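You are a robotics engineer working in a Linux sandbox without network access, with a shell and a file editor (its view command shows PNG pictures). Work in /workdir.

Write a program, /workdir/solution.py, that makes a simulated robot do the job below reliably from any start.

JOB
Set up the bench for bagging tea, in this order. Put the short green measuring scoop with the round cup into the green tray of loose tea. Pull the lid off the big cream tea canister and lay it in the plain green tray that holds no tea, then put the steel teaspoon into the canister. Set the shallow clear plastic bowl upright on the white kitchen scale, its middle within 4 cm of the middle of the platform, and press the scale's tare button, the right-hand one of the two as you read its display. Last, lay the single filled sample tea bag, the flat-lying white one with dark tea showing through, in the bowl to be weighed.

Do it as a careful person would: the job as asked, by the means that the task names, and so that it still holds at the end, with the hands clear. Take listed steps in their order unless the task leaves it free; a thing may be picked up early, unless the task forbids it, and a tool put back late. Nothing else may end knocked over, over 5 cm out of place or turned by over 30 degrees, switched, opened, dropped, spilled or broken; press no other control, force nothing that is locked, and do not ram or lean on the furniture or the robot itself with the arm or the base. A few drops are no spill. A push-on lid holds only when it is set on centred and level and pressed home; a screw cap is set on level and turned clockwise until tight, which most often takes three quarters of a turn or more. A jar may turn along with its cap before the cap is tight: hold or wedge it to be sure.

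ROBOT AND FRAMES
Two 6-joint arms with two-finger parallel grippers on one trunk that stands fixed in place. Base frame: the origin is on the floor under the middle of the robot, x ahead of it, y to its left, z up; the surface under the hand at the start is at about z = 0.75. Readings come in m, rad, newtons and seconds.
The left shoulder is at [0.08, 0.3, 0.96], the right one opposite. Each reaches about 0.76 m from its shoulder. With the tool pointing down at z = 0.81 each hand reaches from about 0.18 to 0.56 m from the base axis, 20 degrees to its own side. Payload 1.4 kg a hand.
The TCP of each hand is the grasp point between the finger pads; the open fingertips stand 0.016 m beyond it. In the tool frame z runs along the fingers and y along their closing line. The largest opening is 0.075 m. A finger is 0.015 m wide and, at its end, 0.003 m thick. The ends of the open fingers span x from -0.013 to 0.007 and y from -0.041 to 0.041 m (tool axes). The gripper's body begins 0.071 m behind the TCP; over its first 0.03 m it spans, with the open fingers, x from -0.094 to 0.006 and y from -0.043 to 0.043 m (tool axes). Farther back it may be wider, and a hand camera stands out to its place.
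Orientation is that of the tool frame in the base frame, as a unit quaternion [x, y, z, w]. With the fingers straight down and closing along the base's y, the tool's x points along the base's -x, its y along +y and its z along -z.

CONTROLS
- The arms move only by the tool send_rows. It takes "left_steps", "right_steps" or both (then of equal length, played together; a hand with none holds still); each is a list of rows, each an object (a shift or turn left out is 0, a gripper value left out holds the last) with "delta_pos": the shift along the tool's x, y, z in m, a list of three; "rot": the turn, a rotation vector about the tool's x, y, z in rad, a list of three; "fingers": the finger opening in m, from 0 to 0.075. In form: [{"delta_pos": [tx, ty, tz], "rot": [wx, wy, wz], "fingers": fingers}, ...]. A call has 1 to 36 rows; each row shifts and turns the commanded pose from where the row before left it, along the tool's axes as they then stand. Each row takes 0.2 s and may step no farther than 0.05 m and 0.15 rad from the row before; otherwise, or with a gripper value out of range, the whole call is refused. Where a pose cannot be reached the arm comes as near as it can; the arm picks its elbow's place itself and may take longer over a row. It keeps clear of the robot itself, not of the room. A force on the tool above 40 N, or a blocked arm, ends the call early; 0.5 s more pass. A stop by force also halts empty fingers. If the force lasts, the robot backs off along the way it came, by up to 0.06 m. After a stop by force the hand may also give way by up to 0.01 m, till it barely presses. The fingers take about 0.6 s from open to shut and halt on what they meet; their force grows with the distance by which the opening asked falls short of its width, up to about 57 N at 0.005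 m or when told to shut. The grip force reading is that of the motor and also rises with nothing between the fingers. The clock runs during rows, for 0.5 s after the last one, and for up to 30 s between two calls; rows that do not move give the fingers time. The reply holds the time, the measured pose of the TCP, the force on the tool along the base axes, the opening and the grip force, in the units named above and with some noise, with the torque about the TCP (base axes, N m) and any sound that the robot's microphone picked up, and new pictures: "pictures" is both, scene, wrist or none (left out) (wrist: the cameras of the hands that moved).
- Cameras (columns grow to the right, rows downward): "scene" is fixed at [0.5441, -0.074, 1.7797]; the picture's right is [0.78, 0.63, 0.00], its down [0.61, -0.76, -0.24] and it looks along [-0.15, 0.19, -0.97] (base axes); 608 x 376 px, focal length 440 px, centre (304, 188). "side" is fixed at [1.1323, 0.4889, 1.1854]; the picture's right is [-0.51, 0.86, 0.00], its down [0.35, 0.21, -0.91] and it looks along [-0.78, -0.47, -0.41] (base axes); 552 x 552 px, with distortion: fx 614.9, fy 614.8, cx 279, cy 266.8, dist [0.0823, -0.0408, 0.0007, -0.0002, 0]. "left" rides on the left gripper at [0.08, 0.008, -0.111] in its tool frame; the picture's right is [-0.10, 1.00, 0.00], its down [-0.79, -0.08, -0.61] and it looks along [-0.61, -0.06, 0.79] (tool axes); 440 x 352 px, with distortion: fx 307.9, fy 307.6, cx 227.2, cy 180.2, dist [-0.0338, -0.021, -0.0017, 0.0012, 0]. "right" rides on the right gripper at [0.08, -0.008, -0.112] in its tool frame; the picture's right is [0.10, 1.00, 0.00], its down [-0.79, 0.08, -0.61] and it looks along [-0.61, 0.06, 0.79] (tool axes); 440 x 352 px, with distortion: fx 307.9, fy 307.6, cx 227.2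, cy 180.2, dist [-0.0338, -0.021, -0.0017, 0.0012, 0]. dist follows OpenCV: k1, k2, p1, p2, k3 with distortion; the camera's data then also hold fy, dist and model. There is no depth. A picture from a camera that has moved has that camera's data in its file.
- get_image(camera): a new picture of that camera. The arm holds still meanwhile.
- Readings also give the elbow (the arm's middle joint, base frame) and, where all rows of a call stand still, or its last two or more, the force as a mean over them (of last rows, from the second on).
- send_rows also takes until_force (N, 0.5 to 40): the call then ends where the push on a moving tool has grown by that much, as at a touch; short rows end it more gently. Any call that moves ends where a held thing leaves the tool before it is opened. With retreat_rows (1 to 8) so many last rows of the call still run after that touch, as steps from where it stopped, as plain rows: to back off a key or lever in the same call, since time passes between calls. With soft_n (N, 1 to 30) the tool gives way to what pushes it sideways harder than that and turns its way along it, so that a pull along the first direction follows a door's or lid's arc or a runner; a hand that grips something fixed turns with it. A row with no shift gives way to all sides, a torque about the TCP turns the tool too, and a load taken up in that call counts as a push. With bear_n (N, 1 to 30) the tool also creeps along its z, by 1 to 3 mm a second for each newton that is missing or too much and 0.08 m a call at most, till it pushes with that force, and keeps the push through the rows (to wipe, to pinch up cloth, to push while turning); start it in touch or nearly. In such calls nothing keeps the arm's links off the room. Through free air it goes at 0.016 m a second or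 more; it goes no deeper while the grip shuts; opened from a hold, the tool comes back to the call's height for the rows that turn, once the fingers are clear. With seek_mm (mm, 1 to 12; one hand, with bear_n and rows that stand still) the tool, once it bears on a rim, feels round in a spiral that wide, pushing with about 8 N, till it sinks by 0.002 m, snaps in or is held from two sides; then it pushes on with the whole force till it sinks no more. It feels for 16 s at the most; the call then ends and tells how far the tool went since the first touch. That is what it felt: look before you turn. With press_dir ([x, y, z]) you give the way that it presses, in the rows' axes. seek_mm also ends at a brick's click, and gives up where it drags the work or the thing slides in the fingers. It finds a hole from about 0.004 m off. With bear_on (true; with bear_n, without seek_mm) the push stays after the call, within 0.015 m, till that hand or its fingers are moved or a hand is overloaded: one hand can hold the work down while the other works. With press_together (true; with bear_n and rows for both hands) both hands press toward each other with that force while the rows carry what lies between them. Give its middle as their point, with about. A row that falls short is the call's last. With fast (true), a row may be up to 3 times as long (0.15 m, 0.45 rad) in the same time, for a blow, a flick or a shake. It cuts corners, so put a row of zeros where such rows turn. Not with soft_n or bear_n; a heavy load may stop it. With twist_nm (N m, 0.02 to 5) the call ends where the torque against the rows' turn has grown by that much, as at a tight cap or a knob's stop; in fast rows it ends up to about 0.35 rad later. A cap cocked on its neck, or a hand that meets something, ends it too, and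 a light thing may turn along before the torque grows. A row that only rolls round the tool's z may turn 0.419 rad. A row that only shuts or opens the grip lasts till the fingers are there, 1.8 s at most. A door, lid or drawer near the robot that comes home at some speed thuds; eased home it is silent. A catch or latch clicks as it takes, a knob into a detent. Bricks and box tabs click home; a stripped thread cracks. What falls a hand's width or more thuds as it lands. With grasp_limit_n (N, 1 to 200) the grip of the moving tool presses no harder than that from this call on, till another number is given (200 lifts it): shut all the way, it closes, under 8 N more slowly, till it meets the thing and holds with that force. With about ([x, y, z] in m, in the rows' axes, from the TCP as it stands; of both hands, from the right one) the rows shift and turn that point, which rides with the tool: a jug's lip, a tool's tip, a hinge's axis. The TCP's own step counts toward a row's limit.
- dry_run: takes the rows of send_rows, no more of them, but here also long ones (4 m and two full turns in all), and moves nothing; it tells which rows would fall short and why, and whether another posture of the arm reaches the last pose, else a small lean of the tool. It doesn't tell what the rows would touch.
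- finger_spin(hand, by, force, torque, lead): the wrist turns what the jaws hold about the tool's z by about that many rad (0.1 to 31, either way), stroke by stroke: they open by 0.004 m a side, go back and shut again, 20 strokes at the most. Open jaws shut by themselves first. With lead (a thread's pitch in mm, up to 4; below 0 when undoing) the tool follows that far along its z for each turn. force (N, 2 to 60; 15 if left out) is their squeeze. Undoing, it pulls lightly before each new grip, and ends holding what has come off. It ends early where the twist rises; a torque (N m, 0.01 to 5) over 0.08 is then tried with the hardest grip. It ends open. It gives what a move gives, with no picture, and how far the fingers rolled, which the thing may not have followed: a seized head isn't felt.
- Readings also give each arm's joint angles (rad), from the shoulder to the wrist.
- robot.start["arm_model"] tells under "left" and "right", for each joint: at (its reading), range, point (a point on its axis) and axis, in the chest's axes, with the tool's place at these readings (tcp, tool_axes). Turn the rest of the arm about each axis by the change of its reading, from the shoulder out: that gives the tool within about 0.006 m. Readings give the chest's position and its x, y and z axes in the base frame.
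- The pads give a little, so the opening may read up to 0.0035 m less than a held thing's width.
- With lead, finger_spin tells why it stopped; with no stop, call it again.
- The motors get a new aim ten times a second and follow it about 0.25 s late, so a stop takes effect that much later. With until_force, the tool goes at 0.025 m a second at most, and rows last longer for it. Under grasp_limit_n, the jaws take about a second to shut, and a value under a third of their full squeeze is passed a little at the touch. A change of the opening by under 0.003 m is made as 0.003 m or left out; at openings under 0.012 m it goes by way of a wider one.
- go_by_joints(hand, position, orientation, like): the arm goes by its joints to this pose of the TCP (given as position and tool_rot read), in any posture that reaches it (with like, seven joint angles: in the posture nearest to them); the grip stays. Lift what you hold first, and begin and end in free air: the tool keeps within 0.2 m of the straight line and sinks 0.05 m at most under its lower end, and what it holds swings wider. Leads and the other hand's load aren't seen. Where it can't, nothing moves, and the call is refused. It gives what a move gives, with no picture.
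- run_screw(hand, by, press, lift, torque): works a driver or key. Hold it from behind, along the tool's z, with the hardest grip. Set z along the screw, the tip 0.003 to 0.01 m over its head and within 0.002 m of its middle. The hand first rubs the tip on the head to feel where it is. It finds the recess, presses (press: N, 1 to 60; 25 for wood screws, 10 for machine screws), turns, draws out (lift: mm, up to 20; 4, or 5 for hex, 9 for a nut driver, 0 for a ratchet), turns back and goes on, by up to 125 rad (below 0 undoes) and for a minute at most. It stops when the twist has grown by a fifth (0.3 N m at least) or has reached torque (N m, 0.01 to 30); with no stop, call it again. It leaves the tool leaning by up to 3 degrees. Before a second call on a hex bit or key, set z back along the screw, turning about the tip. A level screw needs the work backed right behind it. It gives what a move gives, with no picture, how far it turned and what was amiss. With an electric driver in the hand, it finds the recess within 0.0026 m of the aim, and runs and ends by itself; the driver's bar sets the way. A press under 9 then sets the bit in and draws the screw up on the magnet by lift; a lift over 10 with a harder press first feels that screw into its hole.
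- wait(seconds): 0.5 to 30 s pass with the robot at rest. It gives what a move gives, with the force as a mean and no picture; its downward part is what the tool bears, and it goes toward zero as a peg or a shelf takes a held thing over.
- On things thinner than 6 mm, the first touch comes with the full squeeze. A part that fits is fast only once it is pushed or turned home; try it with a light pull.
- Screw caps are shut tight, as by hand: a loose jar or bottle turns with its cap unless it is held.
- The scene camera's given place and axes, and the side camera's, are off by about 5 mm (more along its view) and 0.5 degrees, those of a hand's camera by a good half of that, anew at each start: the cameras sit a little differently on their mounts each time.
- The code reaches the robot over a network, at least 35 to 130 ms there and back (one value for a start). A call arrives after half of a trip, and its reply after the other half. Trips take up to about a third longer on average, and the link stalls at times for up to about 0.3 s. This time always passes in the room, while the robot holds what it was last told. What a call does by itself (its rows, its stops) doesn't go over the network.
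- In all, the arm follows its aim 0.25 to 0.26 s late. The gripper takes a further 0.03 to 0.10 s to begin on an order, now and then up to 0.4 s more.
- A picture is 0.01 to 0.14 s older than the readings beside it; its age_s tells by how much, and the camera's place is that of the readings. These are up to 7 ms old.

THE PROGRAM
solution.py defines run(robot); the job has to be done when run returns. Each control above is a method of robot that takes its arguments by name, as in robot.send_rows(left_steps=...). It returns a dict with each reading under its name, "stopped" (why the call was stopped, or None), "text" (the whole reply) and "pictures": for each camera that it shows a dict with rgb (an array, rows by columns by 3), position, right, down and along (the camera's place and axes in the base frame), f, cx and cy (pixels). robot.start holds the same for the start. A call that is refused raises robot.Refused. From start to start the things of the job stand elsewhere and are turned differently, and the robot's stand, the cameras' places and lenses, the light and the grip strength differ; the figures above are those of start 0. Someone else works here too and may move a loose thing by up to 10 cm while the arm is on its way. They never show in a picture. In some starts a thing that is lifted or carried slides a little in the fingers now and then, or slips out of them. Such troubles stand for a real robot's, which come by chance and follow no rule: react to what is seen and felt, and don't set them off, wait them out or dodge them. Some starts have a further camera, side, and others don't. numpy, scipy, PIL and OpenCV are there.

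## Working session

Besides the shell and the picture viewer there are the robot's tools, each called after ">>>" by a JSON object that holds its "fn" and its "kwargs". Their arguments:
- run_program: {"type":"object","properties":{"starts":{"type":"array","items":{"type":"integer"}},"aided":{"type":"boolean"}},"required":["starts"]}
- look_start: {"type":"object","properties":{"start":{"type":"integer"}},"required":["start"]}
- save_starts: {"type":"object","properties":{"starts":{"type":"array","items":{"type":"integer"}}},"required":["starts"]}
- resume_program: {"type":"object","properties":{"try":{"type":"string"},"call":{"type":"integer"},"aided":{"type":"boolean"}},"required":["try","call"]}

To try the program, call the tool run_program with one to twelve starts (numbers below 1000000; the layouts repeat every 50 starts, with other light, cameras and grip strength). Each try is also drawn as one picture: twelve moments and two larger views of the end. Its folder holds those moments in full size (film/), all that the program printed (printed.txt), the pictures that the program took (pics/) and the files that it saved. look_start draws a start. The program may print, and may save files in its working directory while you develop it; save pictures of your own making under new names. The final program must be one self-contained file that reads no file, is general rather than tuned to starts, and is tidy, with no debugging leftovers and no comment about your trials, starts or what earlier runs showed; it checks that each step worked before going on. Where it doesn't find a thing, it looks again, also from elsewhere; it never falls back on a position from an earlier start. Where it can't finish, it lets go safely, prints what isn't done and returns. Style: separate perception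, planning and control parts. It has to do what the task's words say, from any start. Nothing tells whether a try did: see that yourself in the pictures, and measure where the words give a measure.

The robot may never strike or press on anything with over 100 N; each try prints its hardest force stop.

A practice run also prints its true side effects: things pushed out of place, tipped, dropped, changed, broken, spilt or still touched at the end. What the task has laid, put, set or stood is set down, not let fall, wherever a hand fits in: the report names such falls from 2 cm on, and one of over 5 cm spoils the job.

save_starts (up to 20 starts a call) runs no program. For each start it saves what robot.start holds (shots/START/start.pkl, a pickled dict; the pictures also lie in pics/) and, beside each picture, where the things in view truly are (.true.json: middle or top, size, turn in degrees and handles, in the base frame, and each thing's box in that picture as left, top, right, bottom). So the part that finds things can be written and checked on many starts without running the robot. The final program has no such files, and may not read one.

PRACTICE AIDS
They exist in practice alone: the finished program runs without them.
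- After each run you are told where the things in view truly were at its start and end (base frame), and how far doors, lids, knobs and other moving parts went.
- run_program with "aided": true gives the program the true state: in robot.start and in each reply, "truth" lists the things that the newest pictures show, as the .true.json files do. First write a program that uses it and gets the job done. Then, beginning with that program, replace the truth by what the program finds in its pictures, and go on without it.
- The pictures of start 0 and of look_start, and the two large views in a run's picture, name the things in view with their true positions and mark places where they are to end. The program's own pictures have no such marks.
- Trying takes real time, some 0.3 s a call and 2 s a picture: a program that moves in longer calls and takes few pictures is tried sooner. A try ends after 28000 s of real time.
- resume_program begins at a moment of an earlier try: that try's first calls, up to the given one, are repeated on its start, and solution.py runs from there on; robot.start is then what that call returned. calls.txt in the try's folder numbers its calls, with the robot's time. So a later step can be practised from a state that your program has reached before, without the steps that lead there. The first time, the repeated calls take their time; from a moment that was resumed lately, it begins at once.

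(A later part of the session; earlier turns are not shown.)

```bash
cd /workdir && cat src/35_plan.py src/40_control.py
```

```text
# ----- How to take and where to put each thing ---------------------------------------

@dataclass
class Grasps:
    """Ways to take a thing: where the fingers meet it, the tool's axes, and how well each is liked."""
    contacts: np.ndarray
    axes: np.ndarray
    liking: np.ndarray
    seated: np.ndarray = None     # axes that would take it untilted, where the grip tilts it


@dataclass
class Rests:
    """Ways to put a thing down: the spot under its anchor, its axes, and how well each is liked."""
    spots: np.ndarray
    axes: np.ndarray
    liking: np.ndarray


@dataclass
class Handling:
    grasps: callable
    pad: np.ndarray        # the point between the fingers that meets the thing, in the tool frame
    body: np.ndarray       # points round the thing, in its frame
    opening: float         # on the way in and out
    widths: tuple          # the opening reads between these while the thing is held
    hover: float           # how far above the grasp the last look is taken
    entry: float           # from how far above it is lowered into its place
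    shut: float = 0.0
    squeeze: float = 200
    flat: bool = False     # it is taken with the fingertips on the table
    sink: float = 0.01     # how far below the planned height it is lowered at most
    snug: float = 0.0      # how far it is slid toward its lower side before it is let go
    anchor: tuple = (0.0, 0.0, 0.0)


@dataclass
class Hold:
    """A pose in which a hand takes a thing, in the thing's frame, and the thing's pose in that hand."""
    local_place: np.ndarray
    local_axes: np.ndarray
    thing_place: np.ndarray
    thing_axes: np.ndarray

    def pose(self, thing):
        return thing.point(self.local_place), turn('z', thing.yaw) @ self.local_axes

    def in_hand(self, points):
        return self.thing_place + points @ self.thing_axes.T


def rim_pinches(thing, heading, radius, height, wall_slope):
    """One finger inside a cup and one outside, on the side toward the shoulder."""
    swing, pitch, roll, lean = grid(np.radians(np.arange(-60, 61, 15)), np.radians(np.arange(18, 51, 4)),
                                    np.radians([-90, 90]), np.radians([-22, -12, -2]))
    liking = -0.25 * np.abs(swing) - np.abs(pitch - wall_slope) - 0.5 * np.abs(lean + np.radians(12))
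    return Grasps(thing.place + height * UP - radius * direction(heading + swing),
                  tool_axes(heading + swing, pitch, roll, lean), liking, tool_axes(heading + swing, wall_slope, roll, lean))


def scoop_grasps(scoop, heading):
    grasps = rim_pinches(scoop, heading, 0.0215, 0.013, np.radians(18))
    from_handle = np.abs(bearing(scoop.local(grasps.contacts)))
    grasps.liking -= 3 * np.maximum(np.radians(62) - from_handle, 0)
    return grasps


def bowl_grasps(bowl, heading):
    return rim_pinches(bowl, heading, 0.072, 0.021, np.radians(22))


def knob_grasps(lid, heading):
    swing, pitch, roll = grid(np.radians([-20, 0, 20]), np.radians(np.arange(0, 41, 5)), np.radians([-90, -45, 0, 45, 90]))
    liking = -0.25 * np.abs(swing) - 0.3 * np.abs(pitch - np.radians(15)) - 0.2 * np.abs(roll)
    return Grasps(np.tile(lid.place + KNOB_HEIGHT * UP, (len(roll), 1)), tool_axes(heading + swing, pitch, roll), liking)


def across_grasps(thing, along, tilts):
    """The fingers close across a flat thing's length, their tips on the table."""
    reverse, pitch, tilt = grid([0, np.pi], np.radians(np.arange(-20, 41, 5)), np.radians(tilts))
    axes = turn('z', thing.yaw + reverse) @ turn('x', tilt) @ tool_axes(0.0, pitch)
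    liking = -0.4 * np.abs(pitch - np.radians(5)) - 1.5 * np.abs(tilt)
    return Grasps(np.tile(thing.point([along, 0, 0]), (len(pitch), 1)), axes, liking)


def spoon_grasps(spoon, heading):
    return across_grasps(spoon, -0.042, [-16, -8, 0, 8, 16])


def bag_grasps(bag, heading):
    return across_grasps(bag, -0.020, [0])


HANDLING = {
    'scoop': Handling(scoop_grasps, np.array([0, 0, 0.014]),
                      np.r_[ring(0.018, 0.0, 8), ring(SCOOP_RADIUS, SCOOP_HEIGHT, 8), [[SCOOP_HANDLE, 0, SCOOP_HEIGHT]]],
                      opening=0.024, widths=(0.0012, 0.012), hover=0.05, entry=0.06, squeeze=15),
    'lid': Handling(knob_grasps, np.array([-0.002, 0, 0.009]), ring(LID_RADIUS, 0.0, 24),
                    opening=0.046, widths=(0.012, 0.027), hover=0.04, entry=0.07, snug=0.012),
    'spoon': Handling(spoon_grasps, np.array([0.001, 0, 0.016]), path([(-0.07, 0, 0.003), (0.072, 0, 0.005)], 0.01),
                      opening=0.026, widths=(0.002, 0.014), hover=0.045, entry=0.11, flat=True, sink=0.014,
                      anchor=(0.07, 0, 0.005)),
    'bowl': Handling(bowl_grasps, np.array([0, 0, 0.014]), np.r_[ring(0.047, 0.0, 12), ring(BOWL_RADIUS, BOWL_HEIGHT, 16)],
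                     opening=0.030, widths=(0.0012, 0.014), hover=0.05, entry=0.04, squeeze=20),
    'bag': Handling(bag_grasps, np.array([0.003, 0, 0.016]), frame(BAG_HALF - 0.008, 0.0, 0.02),
                    opening=OPEN, widths=(0.03, 0.06), hover=0.03, entry=0.05, shut=0.038, flat=True, sink=-0.004),
}


def upright_rests(spots, spot_liking, most_tilt):
    """Any turn about z on any of the spots, tilted no more than this."""
    tilts = np.r_[[[0, 0, 0]], *(ring(tilt, count=8) for tilt in np.radians([most_tilt / 2, most_tilt]))]
    spot, yaw, tilt = grid(np.arange(len(spots)), np.radians(np.arange(0, 360, 12)), np.arange(len(tilts)))
    liking = spot_liking[spot] - 1.5 * np.linalg.norm(tilts[tilt], axis=1)
    return Rests(spots[spot], rotation(tilts[tilt]) @ turn('z', yaw), liking)


TEA_SPOTS = np.array([(x, 0, TEA_DEPTH) for x in (-0.075, -0.06, -0.04, 0.04, 0.06, 0.075)])


def scoop_rests(tea_tray, bare):
    """On the tea, where it is bare."""
    return upright_rests(tea_tray.point(TEA_SPOTS), 2 * (bare - bare.max()), 16)


def lid_rests(tray):
    """The lid is wider than the tray's floor, so it is laid with one edge on the floor and one against the wall."""
    along, side, nod, yaw = grid([-0.045, -0.02, 0.0, 0.02, 0.045], [-1, 1], np.radians([-8, -4, 0, 4, 8]),
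                                 np.radians(np.arange(0, 360, 12)))
    axes = turn('z', tray.yaw) @ turn('y', nod) @ turn('x', side * np.radians(30)) @ turn('z', yaw)
    spots = tray.point(np.c_[along, side * 0.010, np.full(len(side), TRAY_FLOOR)])
    return Rests(spots, axes, -1.5 * np.abs(nod) - 2 * np.abs(along))


def spoon_rests(canister):
    """Its head in the tea and its handle slanting up to just inside the rim."""
    slant, toward, spin = grid(np.radians([20, 28, 36]), np.radians(np.arange(0, 360, 15)), np.radians(np.arange(0, 360, 15)))
    axes = turn('z', toward) @ turn('y', np.pi / 2 - slant) @ turn('x', spin)
    past_middle = np.maximum(CAN_HEIGHT * np.tan(slant) - 0.044, 0.0)
    return Rests(canister.place + 0.01 * UP + past_middle[:, None] * direction(toward), axes,
                 -0.5 * np.abs(slant - np.radians(28)))


def bowl_rests(scale, neighbours):
    """Near the platform's middle, where it leaves the buttons free and touches none of the neighbours."""
    offsets = np.c_[(*grid([0.004, 0.01], np.arange(-0.016, 0.017, 0.004), [PLATFORM_HEIGHT]),)]
    spots = scale.point(offsets)
    rims = spots[:, None] + ring(BOWL_RADIUS, BOWL_HEIGHT - 0.012)
    gaps = np.min([np.full(len(spots), 0.015)] + [thing_distance(thing, rims).min(1) for thing in neighbours], 0)
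    best = np.argmax(gaps - 0.3 * np.linalg.norm(offsets[:, :2] - [0.01, 0], axis=1))
    return upright_rests(spots[[best]], np.zeros(1), 10)


def bag_rests(bowl):
    return upright_rests(bowl.point([[0, 0, 0.005]]), np.zeros(1), 12)


def plan_release(kinematics, handling, hold, rests, obstacles):
    """The best pose of the hand for putting down what it holds, with its merit."""
    axes = rests.axes @ hold.thing_axes.T
    origins = rests.spots - apply(rests.axes, handling.anchor)
    origins[:, 2] = rests.spots[:, 2] - (rests.axes[:, 2] @ handling.body.T).min(1)
    places = origins - apply(axes, hold.thing_place)
    value = rests.liking - 0.03 * np.linalg.norm(rotation_vector(axes @ TOOL_DOWN), axis=1)
    value += merit(kinematics, places, axes, handling.opening, obstacles, 0.09)
    best = value.argmax()
    return value[best], places[best], axes[best]


def plan_hold(kinematics, thing, rests, obstacles):
    """The best way for this arm to take the thing so that it can also put it down, with its merit."""
    handling = HANDLING[thing.kind]
    grasps = handling.grasps(thing, kinematics.heading(thing.place))
    places = grasps.contacts - grasps.axes @ handling.pad
    values = grasps.liking + merit(kinematics, places, grasps.axes, handling.opening, obstacles, 0.08)
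    seated = grasps.axes if grasps.seated is None else grasps.seated
    best, best_value = None, -np.inf
    for i in np.argsort(-values)[:40]:
        if values[i] <= best_value:
            break
        hold = Hold(thing.local(places[i]), turn('z', -thing.yaw) @ grasps.axes[i],
                    handling.pad + (thing.place - grasps.contacts[i]) @ seated[i], seated[i].T @ turn('z', thing.yaw))
        value = values[i] + plan_release(kinematics, handling, hold, rests, obstacles)[0]
        if value > best_value:
            best, best_value = hold, value
    return best_value, best


PRESSING_TIP = np.array([0.003, 0.0, 0.0155])


def plan_press(kinematics, scale, obstacles):
    """The pose, in the scale's frame, in which the shut fingers touch the tare button, with its merit."""
    button = scale.point(TARE_BUTTON)
    swing, pitch, roll = grid(np.radians(np.arange(-30, 31, 15)), np.radians(np.arange(10, 46, 5)), np.radians([-45, 0, 45]))
    axes = tool_axes(kinematics.heading(button) + swing, pitch, roll)
    places = button - axes @ PRESSING_TIP
    values = merit(kinematics, places, axes, 0.0, obstacles, 0.08) - 0.3 * pitch - 0.2 * np.abs(swing) - 0.2 * np.abs(roll)
    values -= 0.3 * level_distance(button, kinematics.base)
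    best = values.argmax()
    return values[best], Hold(scale.local(places[best]), turn('z', -scale.yaw) @ axes[best], None, None)


# =====================================================================================
# Control
# =====================================================================================

class Interrupted(Exception):
    """A step went otherwise than planned and has to be begun afresh."""


class Arm:
    """Moves one arm. It keeps the pose last commanded, since the soft joints trail it.

    Axes given to its moves are the true ones; the aim and the routes are kept as read.
    """

    MAX_ROWS = 36
    MAX_LEAD = 0.022      # how far the command may run ahead of the hand while it settles
    STILL = {'delta_pos': [0.0, 0.0, 0.0]}

    def __init__(self, robot, side):
        self.robot, self.side = robot, side
        self.kinematics = Kinematics(robot.start['arm_model'][side], np.array(robot.start['chest position']))
        self.camera = HandCamera(self.kinematics)
        self.load = None      # points round what the hand holds, in the tool frame
        self.sounds = []
        self.read(robot.start)
        self.aim_place, self.aim_axes = self.place, self.read_axes

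    @property
    def axes(self):
        return self.kinematics.as_true(self.place, self.read_axes)

    def read(self, reply):
        self.reply = reply
        self.place = np.array(reply[f'{self.side}_position'])
        self.read_axes = Rotation.from_quat(reply[f'{self.side}_tool_rot']).as_matrix()
        self.opening = reply[f'{self.side}_opening']
        self.sounds += re.findall(r'heard: (.*)', reply.get('text', ''))
        self.force = np.array(reply.get(f'{self.side}_mean force', reply[f'{self.side}_contact_force']))

    def send(self, rows, **options):
        for first in range(0, len(rows), self.MAX_ROWS):
            self.read(self.robot.send_rows(**{f'{self.side}_steps': rows[first:first + self.MAX_ROWS]}, **options))
            if self.reply['stopped']:
                self.aim_place, self.aim_axes = self.place, self.read_axes
                raise Interrupted(f'the {self.side} arm was stopped: {self.reply["stopped"]}')

    def follow(self, places, read_axes, pace, opening=None):
        """Commands a move through these poses, by no more than the pace in a row."""
        places, turns = np.r_[self.aim_place[None], places], Rotation.from_matrix(np.r_[self.aim_axes[None], read_axes])
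        efforts = np.maximum(np.linalg.norm(np.diff(places, axis=0), axis=1) / pace, (turns[:-1].inv() * turns[1:]).magnitude() / 0.12)
        marks = np.r_[0, np.cumsum(efforts + 1e-6)]
        at = np.linspace(0, marks[-1], int(marks[-1]) + 2)[1:]
        rows = []
        for place, axes in zip(np.transpose([np.interp(at, marks, column) for column in places.T]), Slerp(marks, turns)(at).as_matrix()):
            rows.append({'delta_pos': ((place - self.aim_place) @ self.aim_axes).tolist(),
                         'rot': rotation_vector(self.aim_axes.T @ axes).tolist()})
            self.aim_place, self.aim_axes = place, axes
        if opening is not None:
            rows[0]['fingers'] = opening
        self.send(rows)

    def shift(self, vector, pace=0.02):
        self.follow([self.aim_place + vector], [self.aim_axes], pace)

    def reach(self, place, axes, tolerance=0.0015, tries=4, pace=0.02):
        """Moves straight until the hand itself, and not just the command, is at this pose."""
        read_axes = self.kinematics.as_read(place, axes)
        for _ in range(tries):
            miss, twist = place - self.place, rotation_vector(read_axes @ self.read_axes.T)
            if np.linalg.norm(miss) < tolerance and np.linalg.norm(twist) < 0.02:
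                break
            lead, swing = self.aim_place - self.place, rotation_vector(self.aim_axes @ self.read_axes.T)
            self.follow([place + limited(lead, self.MAX_LEAD)], [rotation(limited(swing, 0.06)) @ read_axes], pace)

    def travel(self, place, axes, obstacles, lowest=SAFE_LEVEL, opening=None):
        """Rises, swings over the obstacles, setting the fingers meanwhile, and comes down to about this pose."""
        goal = (place, self.kinematics.as_read(place, axes))
        places, read_axes = plan_route(self.kinematics, (self.place, self.read_axes), goal,
                                       max(self.opening, opening or 0.0), obstacles, lowest, self.load)
        pace = 0.045 if self.load is None else 0.028
        if places[0, 2] > self.place[2] + 0.002:
            self.reach(places[0], self.axes, 0.008, 2, pace)
        self.follow(places, read_axes, pace, opening)
        if places[-1, 2] > place[2] + 0.002:
            self.follow([place], [goal[1]], 0.025)

    def lower(self, place, axes, deeper=0.0, firmness=0.006):
        """Comes down from above this place to that much below it, or until something bears the hand.

        It is borne when it stays behind its command by the firmness more than it does in free air.
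        """
        self.reach(place + 0.03 * UP, axes, 0.002, 3)
        self.shift(-0.016 * UP, 0.008)
        trail = self.place[2] - self.aim_place[2]
        while self.place[2] > place[2] - deeper + 0.001:
            press = self.place[2] - self.aim_place[2] - trail
            stepped(self, place, press)
            if press > firmness:
                self.shift((press - 0.002) * UP)
                break
            sideways = limited((place - self.place)[:2], 0.004) * 0.7 * (press < 0.003)
            self.shift(np.r_[sideways, -np.clip(self.place[2] - place[2] + deeper, 0.002, 0.004)])

    def rise(self, height):
        """Goes straight up by about this much, gently at first."""
        place, axes = self.place, self.axes
        self.follow([place + 0.02 * UP], [self.read_axes], 0.007)
        self.reach(place + height * UP, axes, 0.012, 2, 0.012)

    def grip(self, opening, force=200):
        self.send([{'fingers': opening}], grasp_limit_n=force)

    def look(self):
        """A view from the hand's camera, without what the hand holds."""
        self.send([self.STILL], pictures='wrist')
        view = self.camera.view(self.reply['pictures'][self.side], self.place, self.read_axes, self.opening)
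        if self.load is not None:
            view.hide(self.place + self.load @ self.axes.T, 0.006)
        return view

    def hide_in(self, view):
        """Marks what the arm and its load cover in another camera's view."""
        elbow, pitch_joint, centre, _ = self.kinematics.chain(self.kinematics.inverse(self.place, self.read_axes)[0])
        for ends, radius in (((self.kinematics.base, elbow), 0.06), ((elbow, pitch_joint), 0.055), ((pitch_joint, centre), 0.07)):
            view.hide(np.array(ends), radius)
        view.hide(self.place + hand_balls(self.opening)[:, :3] @ self.axes.T, 0.025)
        if self.load is not None:
            view.hide(self.place + self.load @ self.axes.T, 0.015)
```

```bash
cd /workdir && cat src/45_bench.py src/50_job.py
```

```text
# =====================================================================================
# Keeping track of the bench
# =====================================================================================

PARKING = {'left': (np.array([0.22, 0.50, 1.0]), tool_axes(np.radians(50), np.radians(5))),
           'right': (np.array([0.24, -0.34, 1.0]), tool_axes(np.radians(-10), np.radians(5)))}
BENCH_MIDDLE, BENCH_SPAN = np.array([0.56, 0.0, TABLE_Z]), (0.28, 0.5)
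LOOKOUTS = [np.array([x, y, TABLE_Z]) for x in (0.40, 0.60) for y in (-0.28, -0.09, 0.10, 0.29)]
# The second of each pair shows best from above, so it is placed by its distance from the first.
NEIGHBOURS = {'tea tray': 'plain tray', 'scale': 'basket'}


class Bench:
    """Knows where the things are, from the scene camera and, more exactly, from the cameras on the hands."""

    def __init__(self, robot, arms):
        self.robot, self.arms = robot, arms
        self.things = {}
        self.overhead = {}            # where the scene camera last saw each thing
        self.offset = np.zeros(3)     # from there to where the hands find it
        self.doubted = []             # what the scene camera saw and a hand's camera then didn't
        self.view = None              # the latest view from a hand

    def obstacles(self, *left_out):
        things = [thing for kind, thing in self.things.items() if kind not in left_out]
        if 'plain tray' in self.things:
            tray = self.things['plain tray']
            beside = [tray.point([0, side * (TRAY_HALF[1] + 0.025 + CLUTTER_HALF[1]), 0]) for side in (-1, 1)]
            things.append(Thing('clutter', max(beside, key=lambda place: place[1]), tray.yaw))
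        return things

    def change(self, kind, new_kind):
        """The same thing now looks different."""
        for known in (self.things, self.overhead):
            if kind in known:
                thing = known.pop(kind)
                known[new_kind] = Thing(new_kind, thing.place, thing.yaw)

    def forget(self, kind):
        self.things.pop(kind, None)
        self.overhead.pop(kind, None)

    def park(self, *arms):
        """Takes these arms out of the way and out of the scene camera's view."""
        for arm in arms:
            place, axes = PARKING[arm.side]
            if np.linalg.norm(arm.place - place) > 0.04:
                arm.travel(place, axes, self.obstacles(), place[2])

    def make_way_for(self, arm):
        self.park(*(other for other in self.arms if other is not arm))

    # ----- With the scene camera -----

    def scene_view(self):
        view = View(self.robot.get_image(camera='scene')['pictures']['scene'])
        for arm in self.arms:
            arm.hide_in(view)
        return view

    def survey(self, *kinds):
        """Looks for these things from above: near where they were, else over the whole bench."""
        view = self.scene_view()
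        for kind in kinds:
            if kind in self.things:
                sighting = sight(view, self.things[kind].shifted(-self.offset), 0.125)
            else:
                sighting = sight(view, Thing(kind, BENCH_MIDDLE + TRAY_FLOOR * UP * (kind == 'scoop')), BENCH_SPAN)
            if sighting and not any(doubt.kind == kind and level_distance(doubt.place, sighting.thing.place) < 0.01
                                    for doubt in self.doubted):
                self.note_overhead(sighting.thing)

    def note_overhead(self, seen):
        """Moves a known thing as far as it has moved in the scene camera, unless a hand has seen that already."""
        known, before, thing = self.things.get(seen.kind), self.overhead.get(seen.kind), seen.shifted(self.offset)
        if known:
            options = [known]
            if before:
                options.append(Thing(seen.kind, known.place + (seen.place - before.place) * [1, 1, 0], seen.yaw))
            nearest = min(options, key=lambda option: level_distance(option.place, thing.place))
            if level_distance(nearest.place, thing.place) < 0.035:
                thing = nearest
        self.things[seen.kind], self.overhead[seen.kind] = thing, seen

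    # ----- With the cameras on the hands -----

    def note_sighting(self, arm, sighting):
        if not sighting:
            return None
        arm.camera.learn(sighting)
        self.view = self.view.twisted(sighting.twist)
        thing = self.things[sighting.thing.kind] = sighting.thing
        above, neighbour = self.overhead.get(thing.kind), self.overhead.get(NEIGHBOURS.get(thing.kind))
        if thing.kind in NEIGHBOURS and above and level_distance(above.place, thing.place) < 0.04:
            self.offset = (thing.place - above.place) * [1, 1, 0]
            if neighbour:
                self.things[neighbour.kind] = neighbour.shifted(self.offset)
        return thing

    def confirm(self, arm, thing):
        """Measures a thing once more from where the hand is."""
        self.view = arm.look()
        return self.note_sighting(arm, confirm(self.view, thing))

    def look_at(self, arm, points, like=None):
        self.make_way_for(arm)
        arm.travel(*plan_look(arm.kinematics, points, self.obstacles(), like), self.obstacles(), opening=OPEN)
        self.view = arm.look()

    def inspect(self, arm, kind, like=None):
        """Takes the hand's camera to where it sees a known thing well, and measures the thing."""
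        guess = self.things[kind]
        self.look_at(arm, guess.point(np.concatenate([outline.points for outline in LOOKS[kind].outlines])[::4]), like)
        if kind in NEIGHBOURS.values() and kind in self.overhead:
            return guess
        return self.note_sighting(arm, sight(self.view, guess, 0.12, trusted=True))

    def require(self, arm, kind, like=None):
        """The thing as the hand's camera measures it; if it isn't there, it has to be found anew."""
        thing = self.inspect(arm, kind, like)
        if not thing:
            if kind in self.overhead:
                self.doubted.append(self.overhead[kind])
            self.forget(kind)
            raise Interrupted(f'the {kind} is not where it was')
        return thing

    def seek(self, kind):
        """Looks over the bench with the hands' cameras, place by place."""
        for spot in LOOKOUTS:
            arm = min(self.arms, key=lambda candidate: level_distance(candidate.kinematics.base, spot))
            self.look_at(arm, spot + ring(0.13, count=16))
            guess = Thing(kind, spot + TRAY_FLOOR * UP * (kind == 'scoop'))
            if self.note_sighting(arm, sight(self.view, guess, 0.16)):
                return
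        self.doubted.clear()
        raise Interrupted(f'the {kind} was not found')

    def locate(self, *kinds):
        """Makes sure that the places of these things are known."""
        if any(kind not in self.things for kind in kinds):
            self.park(*self.arms)
        self.survey(*kinds)
        for kind in kinds:
            if kind not in self.things:
                self.seek(kind)


# =====================================================================================
# The job
# =====================================================================================

class Job:
    """The steps. Each one raises Interrupted unless it ends with its result seen or heard."""

    ATTEMPTS = 6

    def __init__(self, robot):
        self.arms = [Arm(robot, 'left'), Arm(robot, 'right')]
        self.bench = Bench(robot, self.arms)
        self.bare = np.ones(len(TEA_SPOTS))
        self.moved = set()    # the things that have been in a hand

    # ----- Moving a thing -----

    def piece(self, kind):
        """What the fingers take: the thing, or the lid of a shut canister."""
        thing = self.bench.things[kind]
        return Thing('lid', thing.place + LID_SEAT * UP) if kind == 'canister' else thing

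    def plan(self, arm, kind, rests):
        return plan_hold(arm.kinematics, self.piece(kind), rests(), self.bench.obstacles(kind))

    def choose_arm(self, kind, rests):
        return max(self.arms, key=lambda arm: self.plan(arm, kind, rests)[0])

    def holds(self, arm, handling):
        arm.send([arm.STILL])
        return handling.widths[0] < arm.opening < handling.widths[1]

    def take(self, arm, kind, rests):
        """Measures a thing from afar and again from just above, grips it and lifts it."""
        bench, handling = self.bench, HANDLING[self.piece(kind).kind]
        hold = self.plan(arm, kind, rests)[1]
        for _ in range(3):
            bench.require(arm, kind, hold and hold.pose(self.piece(kind))[1])
            value, hold = self.plan(arm, kind, rests)
            if not hold:
                raise Interrupted(f'the {arm.side} hand finds no way to take the {kind}')
            place, axes = hold.pose(self.piece(kind))
            note('hold', kind, arm, value, place, axes)
            arm.travel(place + handling.hover * UP, axes, bench.obstacles(), place[2], handling.opening)
            arm.reach(place + handling.hover * UP, axes, 0.003, 2)
            if bench.confirm(arm, bench.things[kind]):
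                break
        else:
            raise Interrupted(f'the {kind} was lost from sight')
        place, axes = hold.pose(self.piece(kind))
        arm.lower(place, axes, *((0.012, 0.011) if handling.flat else ()))
        note('at', kind, arm, value, place, axes)
        arm.grip(handling.shut, handling.squeeze)
        note('shut', kind, arm, value, place, axes)
        if not self.holds(arm, handling):
            raise Interrupted(f'the fingers missed the {kind}')
        arm.load = hold.in_hand(handling.body)
        self.moved.add(self.piece(kind).kind)
        bench.change('canister', 'open canister') if kind == 'canister' else bench.forget(kind)
        return hold

    def put(self, arm, handling, hold, target, rests):
        """Carries what the hand holds to the target, which it watches meanwhile, and sets it down there."""
        bench = self.bench
        arm.rise(0.03)
        note('lifted', target, arm, 0, arm.place, arm.axes)
        bench.survey(target)
        for _ in range(3):
            before = bench.things[target]
            value, place, axes = plan_release(arm.kinematics, handling, hold, rests(), bench.obstacles())
            note('release', target, arm, value, place, axes)
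            if value == -np.inf:
                raise Interrupted(f'the {arm.side} hand finds no way into the {target}')
            arm.travel(place + handling.entry * UP, axes, bench.obstacles(), place[2])
            note('over', target, arm, value, place, axes)
            bench.survey(target)
            if level_distance(before.place, bench.things[target].place) < 0.008:
                break
        if not self.holds(arm, handling):
            raise Interrupted('the hand has lost what it held')
        arm.lower(place, axes, handling.sink)
        if handling.snug:
            arm.shift(limited((axes @ hold.thing_axes)[:, 2] * [1, 1, 0], handling.snug), 0.006)
        note('down', target, arm, value, place, axes)
        arm.grip(handling.opening)
        arm.load = None
        arm.rise(0.06)
        note('left', target, arm, value, place, axes)

    def transfer(self, kind, target, rests, arm):
        handling = HANDLING[self.piece(kind).kind]
        hold = self.take(arm, kind, rests)
        for _ in range(3):
            try:
                return self.put(arm, handling, hold, target, rests)
            except Interrupted:
                if arm.load is None or not self.holds(arm, handling):
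                    raise
        raise Interrupted(f'the {kind} could not be put down')

    def recover(self):
        """Lets go and takes the hands up and away."""
        for arm in self.arms:
            if arm.opening < 0.024 or arm.load is not None:
                arm.grip(min(arm.opening + 0.035, OPEN))
            arm.load = None
        self.bench.park(*self.arms)

    # ----- The steps -----

    def put_scoop(self):
        bench = self.bench

        def rests():
            return scoop_rests(bench.things['tea tray'], self.bare)

        def is_done(arm):
            tray = bench.require(arm, 'tea tray')
            self.bare = bare_tea(bench.view, tray, TEA_SPOTS)
            return 'scoop' in self.moved and scoop_in_tea(bench.view, tray)

        bench.locate('tea tray', 'plain tray')
        if is_done(self.nearest_arm('tea tray')):
            return
        bench.locate('scoop')
        arm = self.choose_arm('scoop', rests)
        self.transfer('scoop', 'tea tray', rests, arm)
        if not is_done(arm):
            raise Interrupted('the scoop is not in the tea')

    def nearest_arm(self, kind):
        return min(self.arms, key=lambda arm: level_distance(arm.kinematics.base, self.bench.things[kind].place))

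    def lay_lid(self):
        bench = self.bench

        def rests():
            return lid_rests(bench.things['plain tray'])

        def is_done(arm):
            tray = bench.require(arm, 'plain tray')
            return lid_in_tray(bench.view, tray)

        bench.locate('plain tray')
        if 'lid' in self.moved and is_done(self.nearest_arm('plain tray')):
            return
        kind = 'lid' if 'open canister' in bench.things else 'canister'
        bench.locate(kind)
        arm = self.choose_arm(kind, rests)
        self.transfer(kind, 'plain tray', rests, arm)
        if not is_done(arm):
            raise Interrupted('the lid is not in the plain tray')

    def put_spoon(self):
        bench = self.bench

        def rests():
            return spoon_rests(bench.things['open canister'])

        bench.locate('open canister', 'spoon')
        arm = self.choose_arm('spoon', rests)
        bench.require(arm, 'open canister')
        self.transfer('spoon', 'open canister', rests, arm)
        bench.require(arm, 'open canister')

    def set_bowl(self):
        bench = self.bench

        def rests():
            return bowl_rests(bench.things['scale'], bench.obstacles('scale', 'bowl'))

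        bench.locate('scale', 'bowl')
        arm = self.choose_arm('bowl', rests)
        bench.require(arm, 'scale')
        self.transfer('bowl', 'scale', rests, arm)
        bench.things['bowl'] = Thing('bowl', rests().spots[0])
        bowl = bench.require(arm, 'bowl')
        judged('bowl', level_distance(bowl.place, bench.things['scale'].place), bench.things['scale'].local(bowl.place))
        bench.change('scale', 'loaded scale')

    def tare(self):
        bench = self.bench
        bench.locate('loaded scale')

        def plan(arm):
            return plan_press(arm.kinematics, bench.things['loaded scale'], bench.obstacles('loaded scale'))

        arm = max(self.arms, key=lambda candidate: plan(candidate)[0])
        scale = bench.require(arm, 'loaded scale', plan(arm)[1].pose(bench.things['loaded scale'])[1])
        value, hold = plan(arm)
        place, axes = hold.pose(scale)
        note('hold', 'tare', arm, value, place, axes)
        back = -axes[:, 2]
        arm.travel(place + 0.045 * back + 0.02 * UP, axes, bench.obstacles(), place[2], 0.0)
        for height in (0.045 * back + 0.02 * UP, 0.03 * UP):
            arm.reach(place + height, axes)
            scale = bench.confirm(arm, scale)
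            if not scale:
                raise Interrupted('the buttons were lost from sight')
            place = hold.pose(scale)[0]
        arm.sounds.clear()
        arm.lower(place, axes, 0.0)
        note('touch', 'tare', arm, value, place, axes)
        while not any('click' in sound for sound in arm.sounds) and arm.place[2] - arm.aim_place[2] < 0.028 and arm.place[2] > place[2] - 0.015:
            arm.shift(-0.004 * UP)
            note('press', 'tare', arm, value, place, axes)
        arm.shift(-0.003 * UP)
        note('pressed', 'tare', arm, value, place, axes)
        arm.follow([place + 0.015 * UP, place + 0.06 * back + 0.02 * UP], [arm.aim_axes] * 2, 0.012)
        if not any('click' in sound for sound in arm.sounds):
            raise Interrupted('the tare button did not click')

    def lay_bag(self):
        bench = self.bench

        def rests():
            return bag_rests(bench.things['bowl'])

        def is_done(arm):
            bowl = bench.require(arm, 'bowl')
            return 'bag' in self.moved and bag_in_bowl(bench.view, bowl)

        bench.locate('bowl')
        if is_done(self.nearest_arm('bowl')):
            return
        bench.locate('bag')
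        arm = self.choose_arm('bag', rests)
        self.transfer('bag', 'bowl', rests, arm)
        if not is_done(arm):
            raise Interrupted('the bag is not in the bowl')

    def attempt(self, step):
        for _ in range(self.ATTEMPTS):
            try:
                step()
                return True
            except Interrupted as trouble:
                print(f'Trouble: {trouble}.')
                self.recover()
        return False

    def do(self):
        steps = [('put the scoop into the tea', self.put_scoop), ('lay the lid in the plain tray', self.lay_lid),
                 ('put the teaspoon into the canister', self.put_spoon), ('set the bowl on the scale', self.set_bowl),
                 ('press the tare button', self.tare), ('lay the sample bag in the bowl', self.lay_bag)]
        self.bench.park(*self.arms)
        self.bench.survey('tea tray', 'plain tray', 'scoop', 'canister', 'spoon', 'bowl', 'scale', 'bag', 'basket')
        while steps and self.attempt(steps[0][1]):
            steps.pop(0)
        self.bench.park(*self.arms)
        print('Not done: ' + '; '.join(name for name, _ in steps) + '.' if steps else 'The bench is set up.')


def run(robot):
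    Job(robot).do()
```

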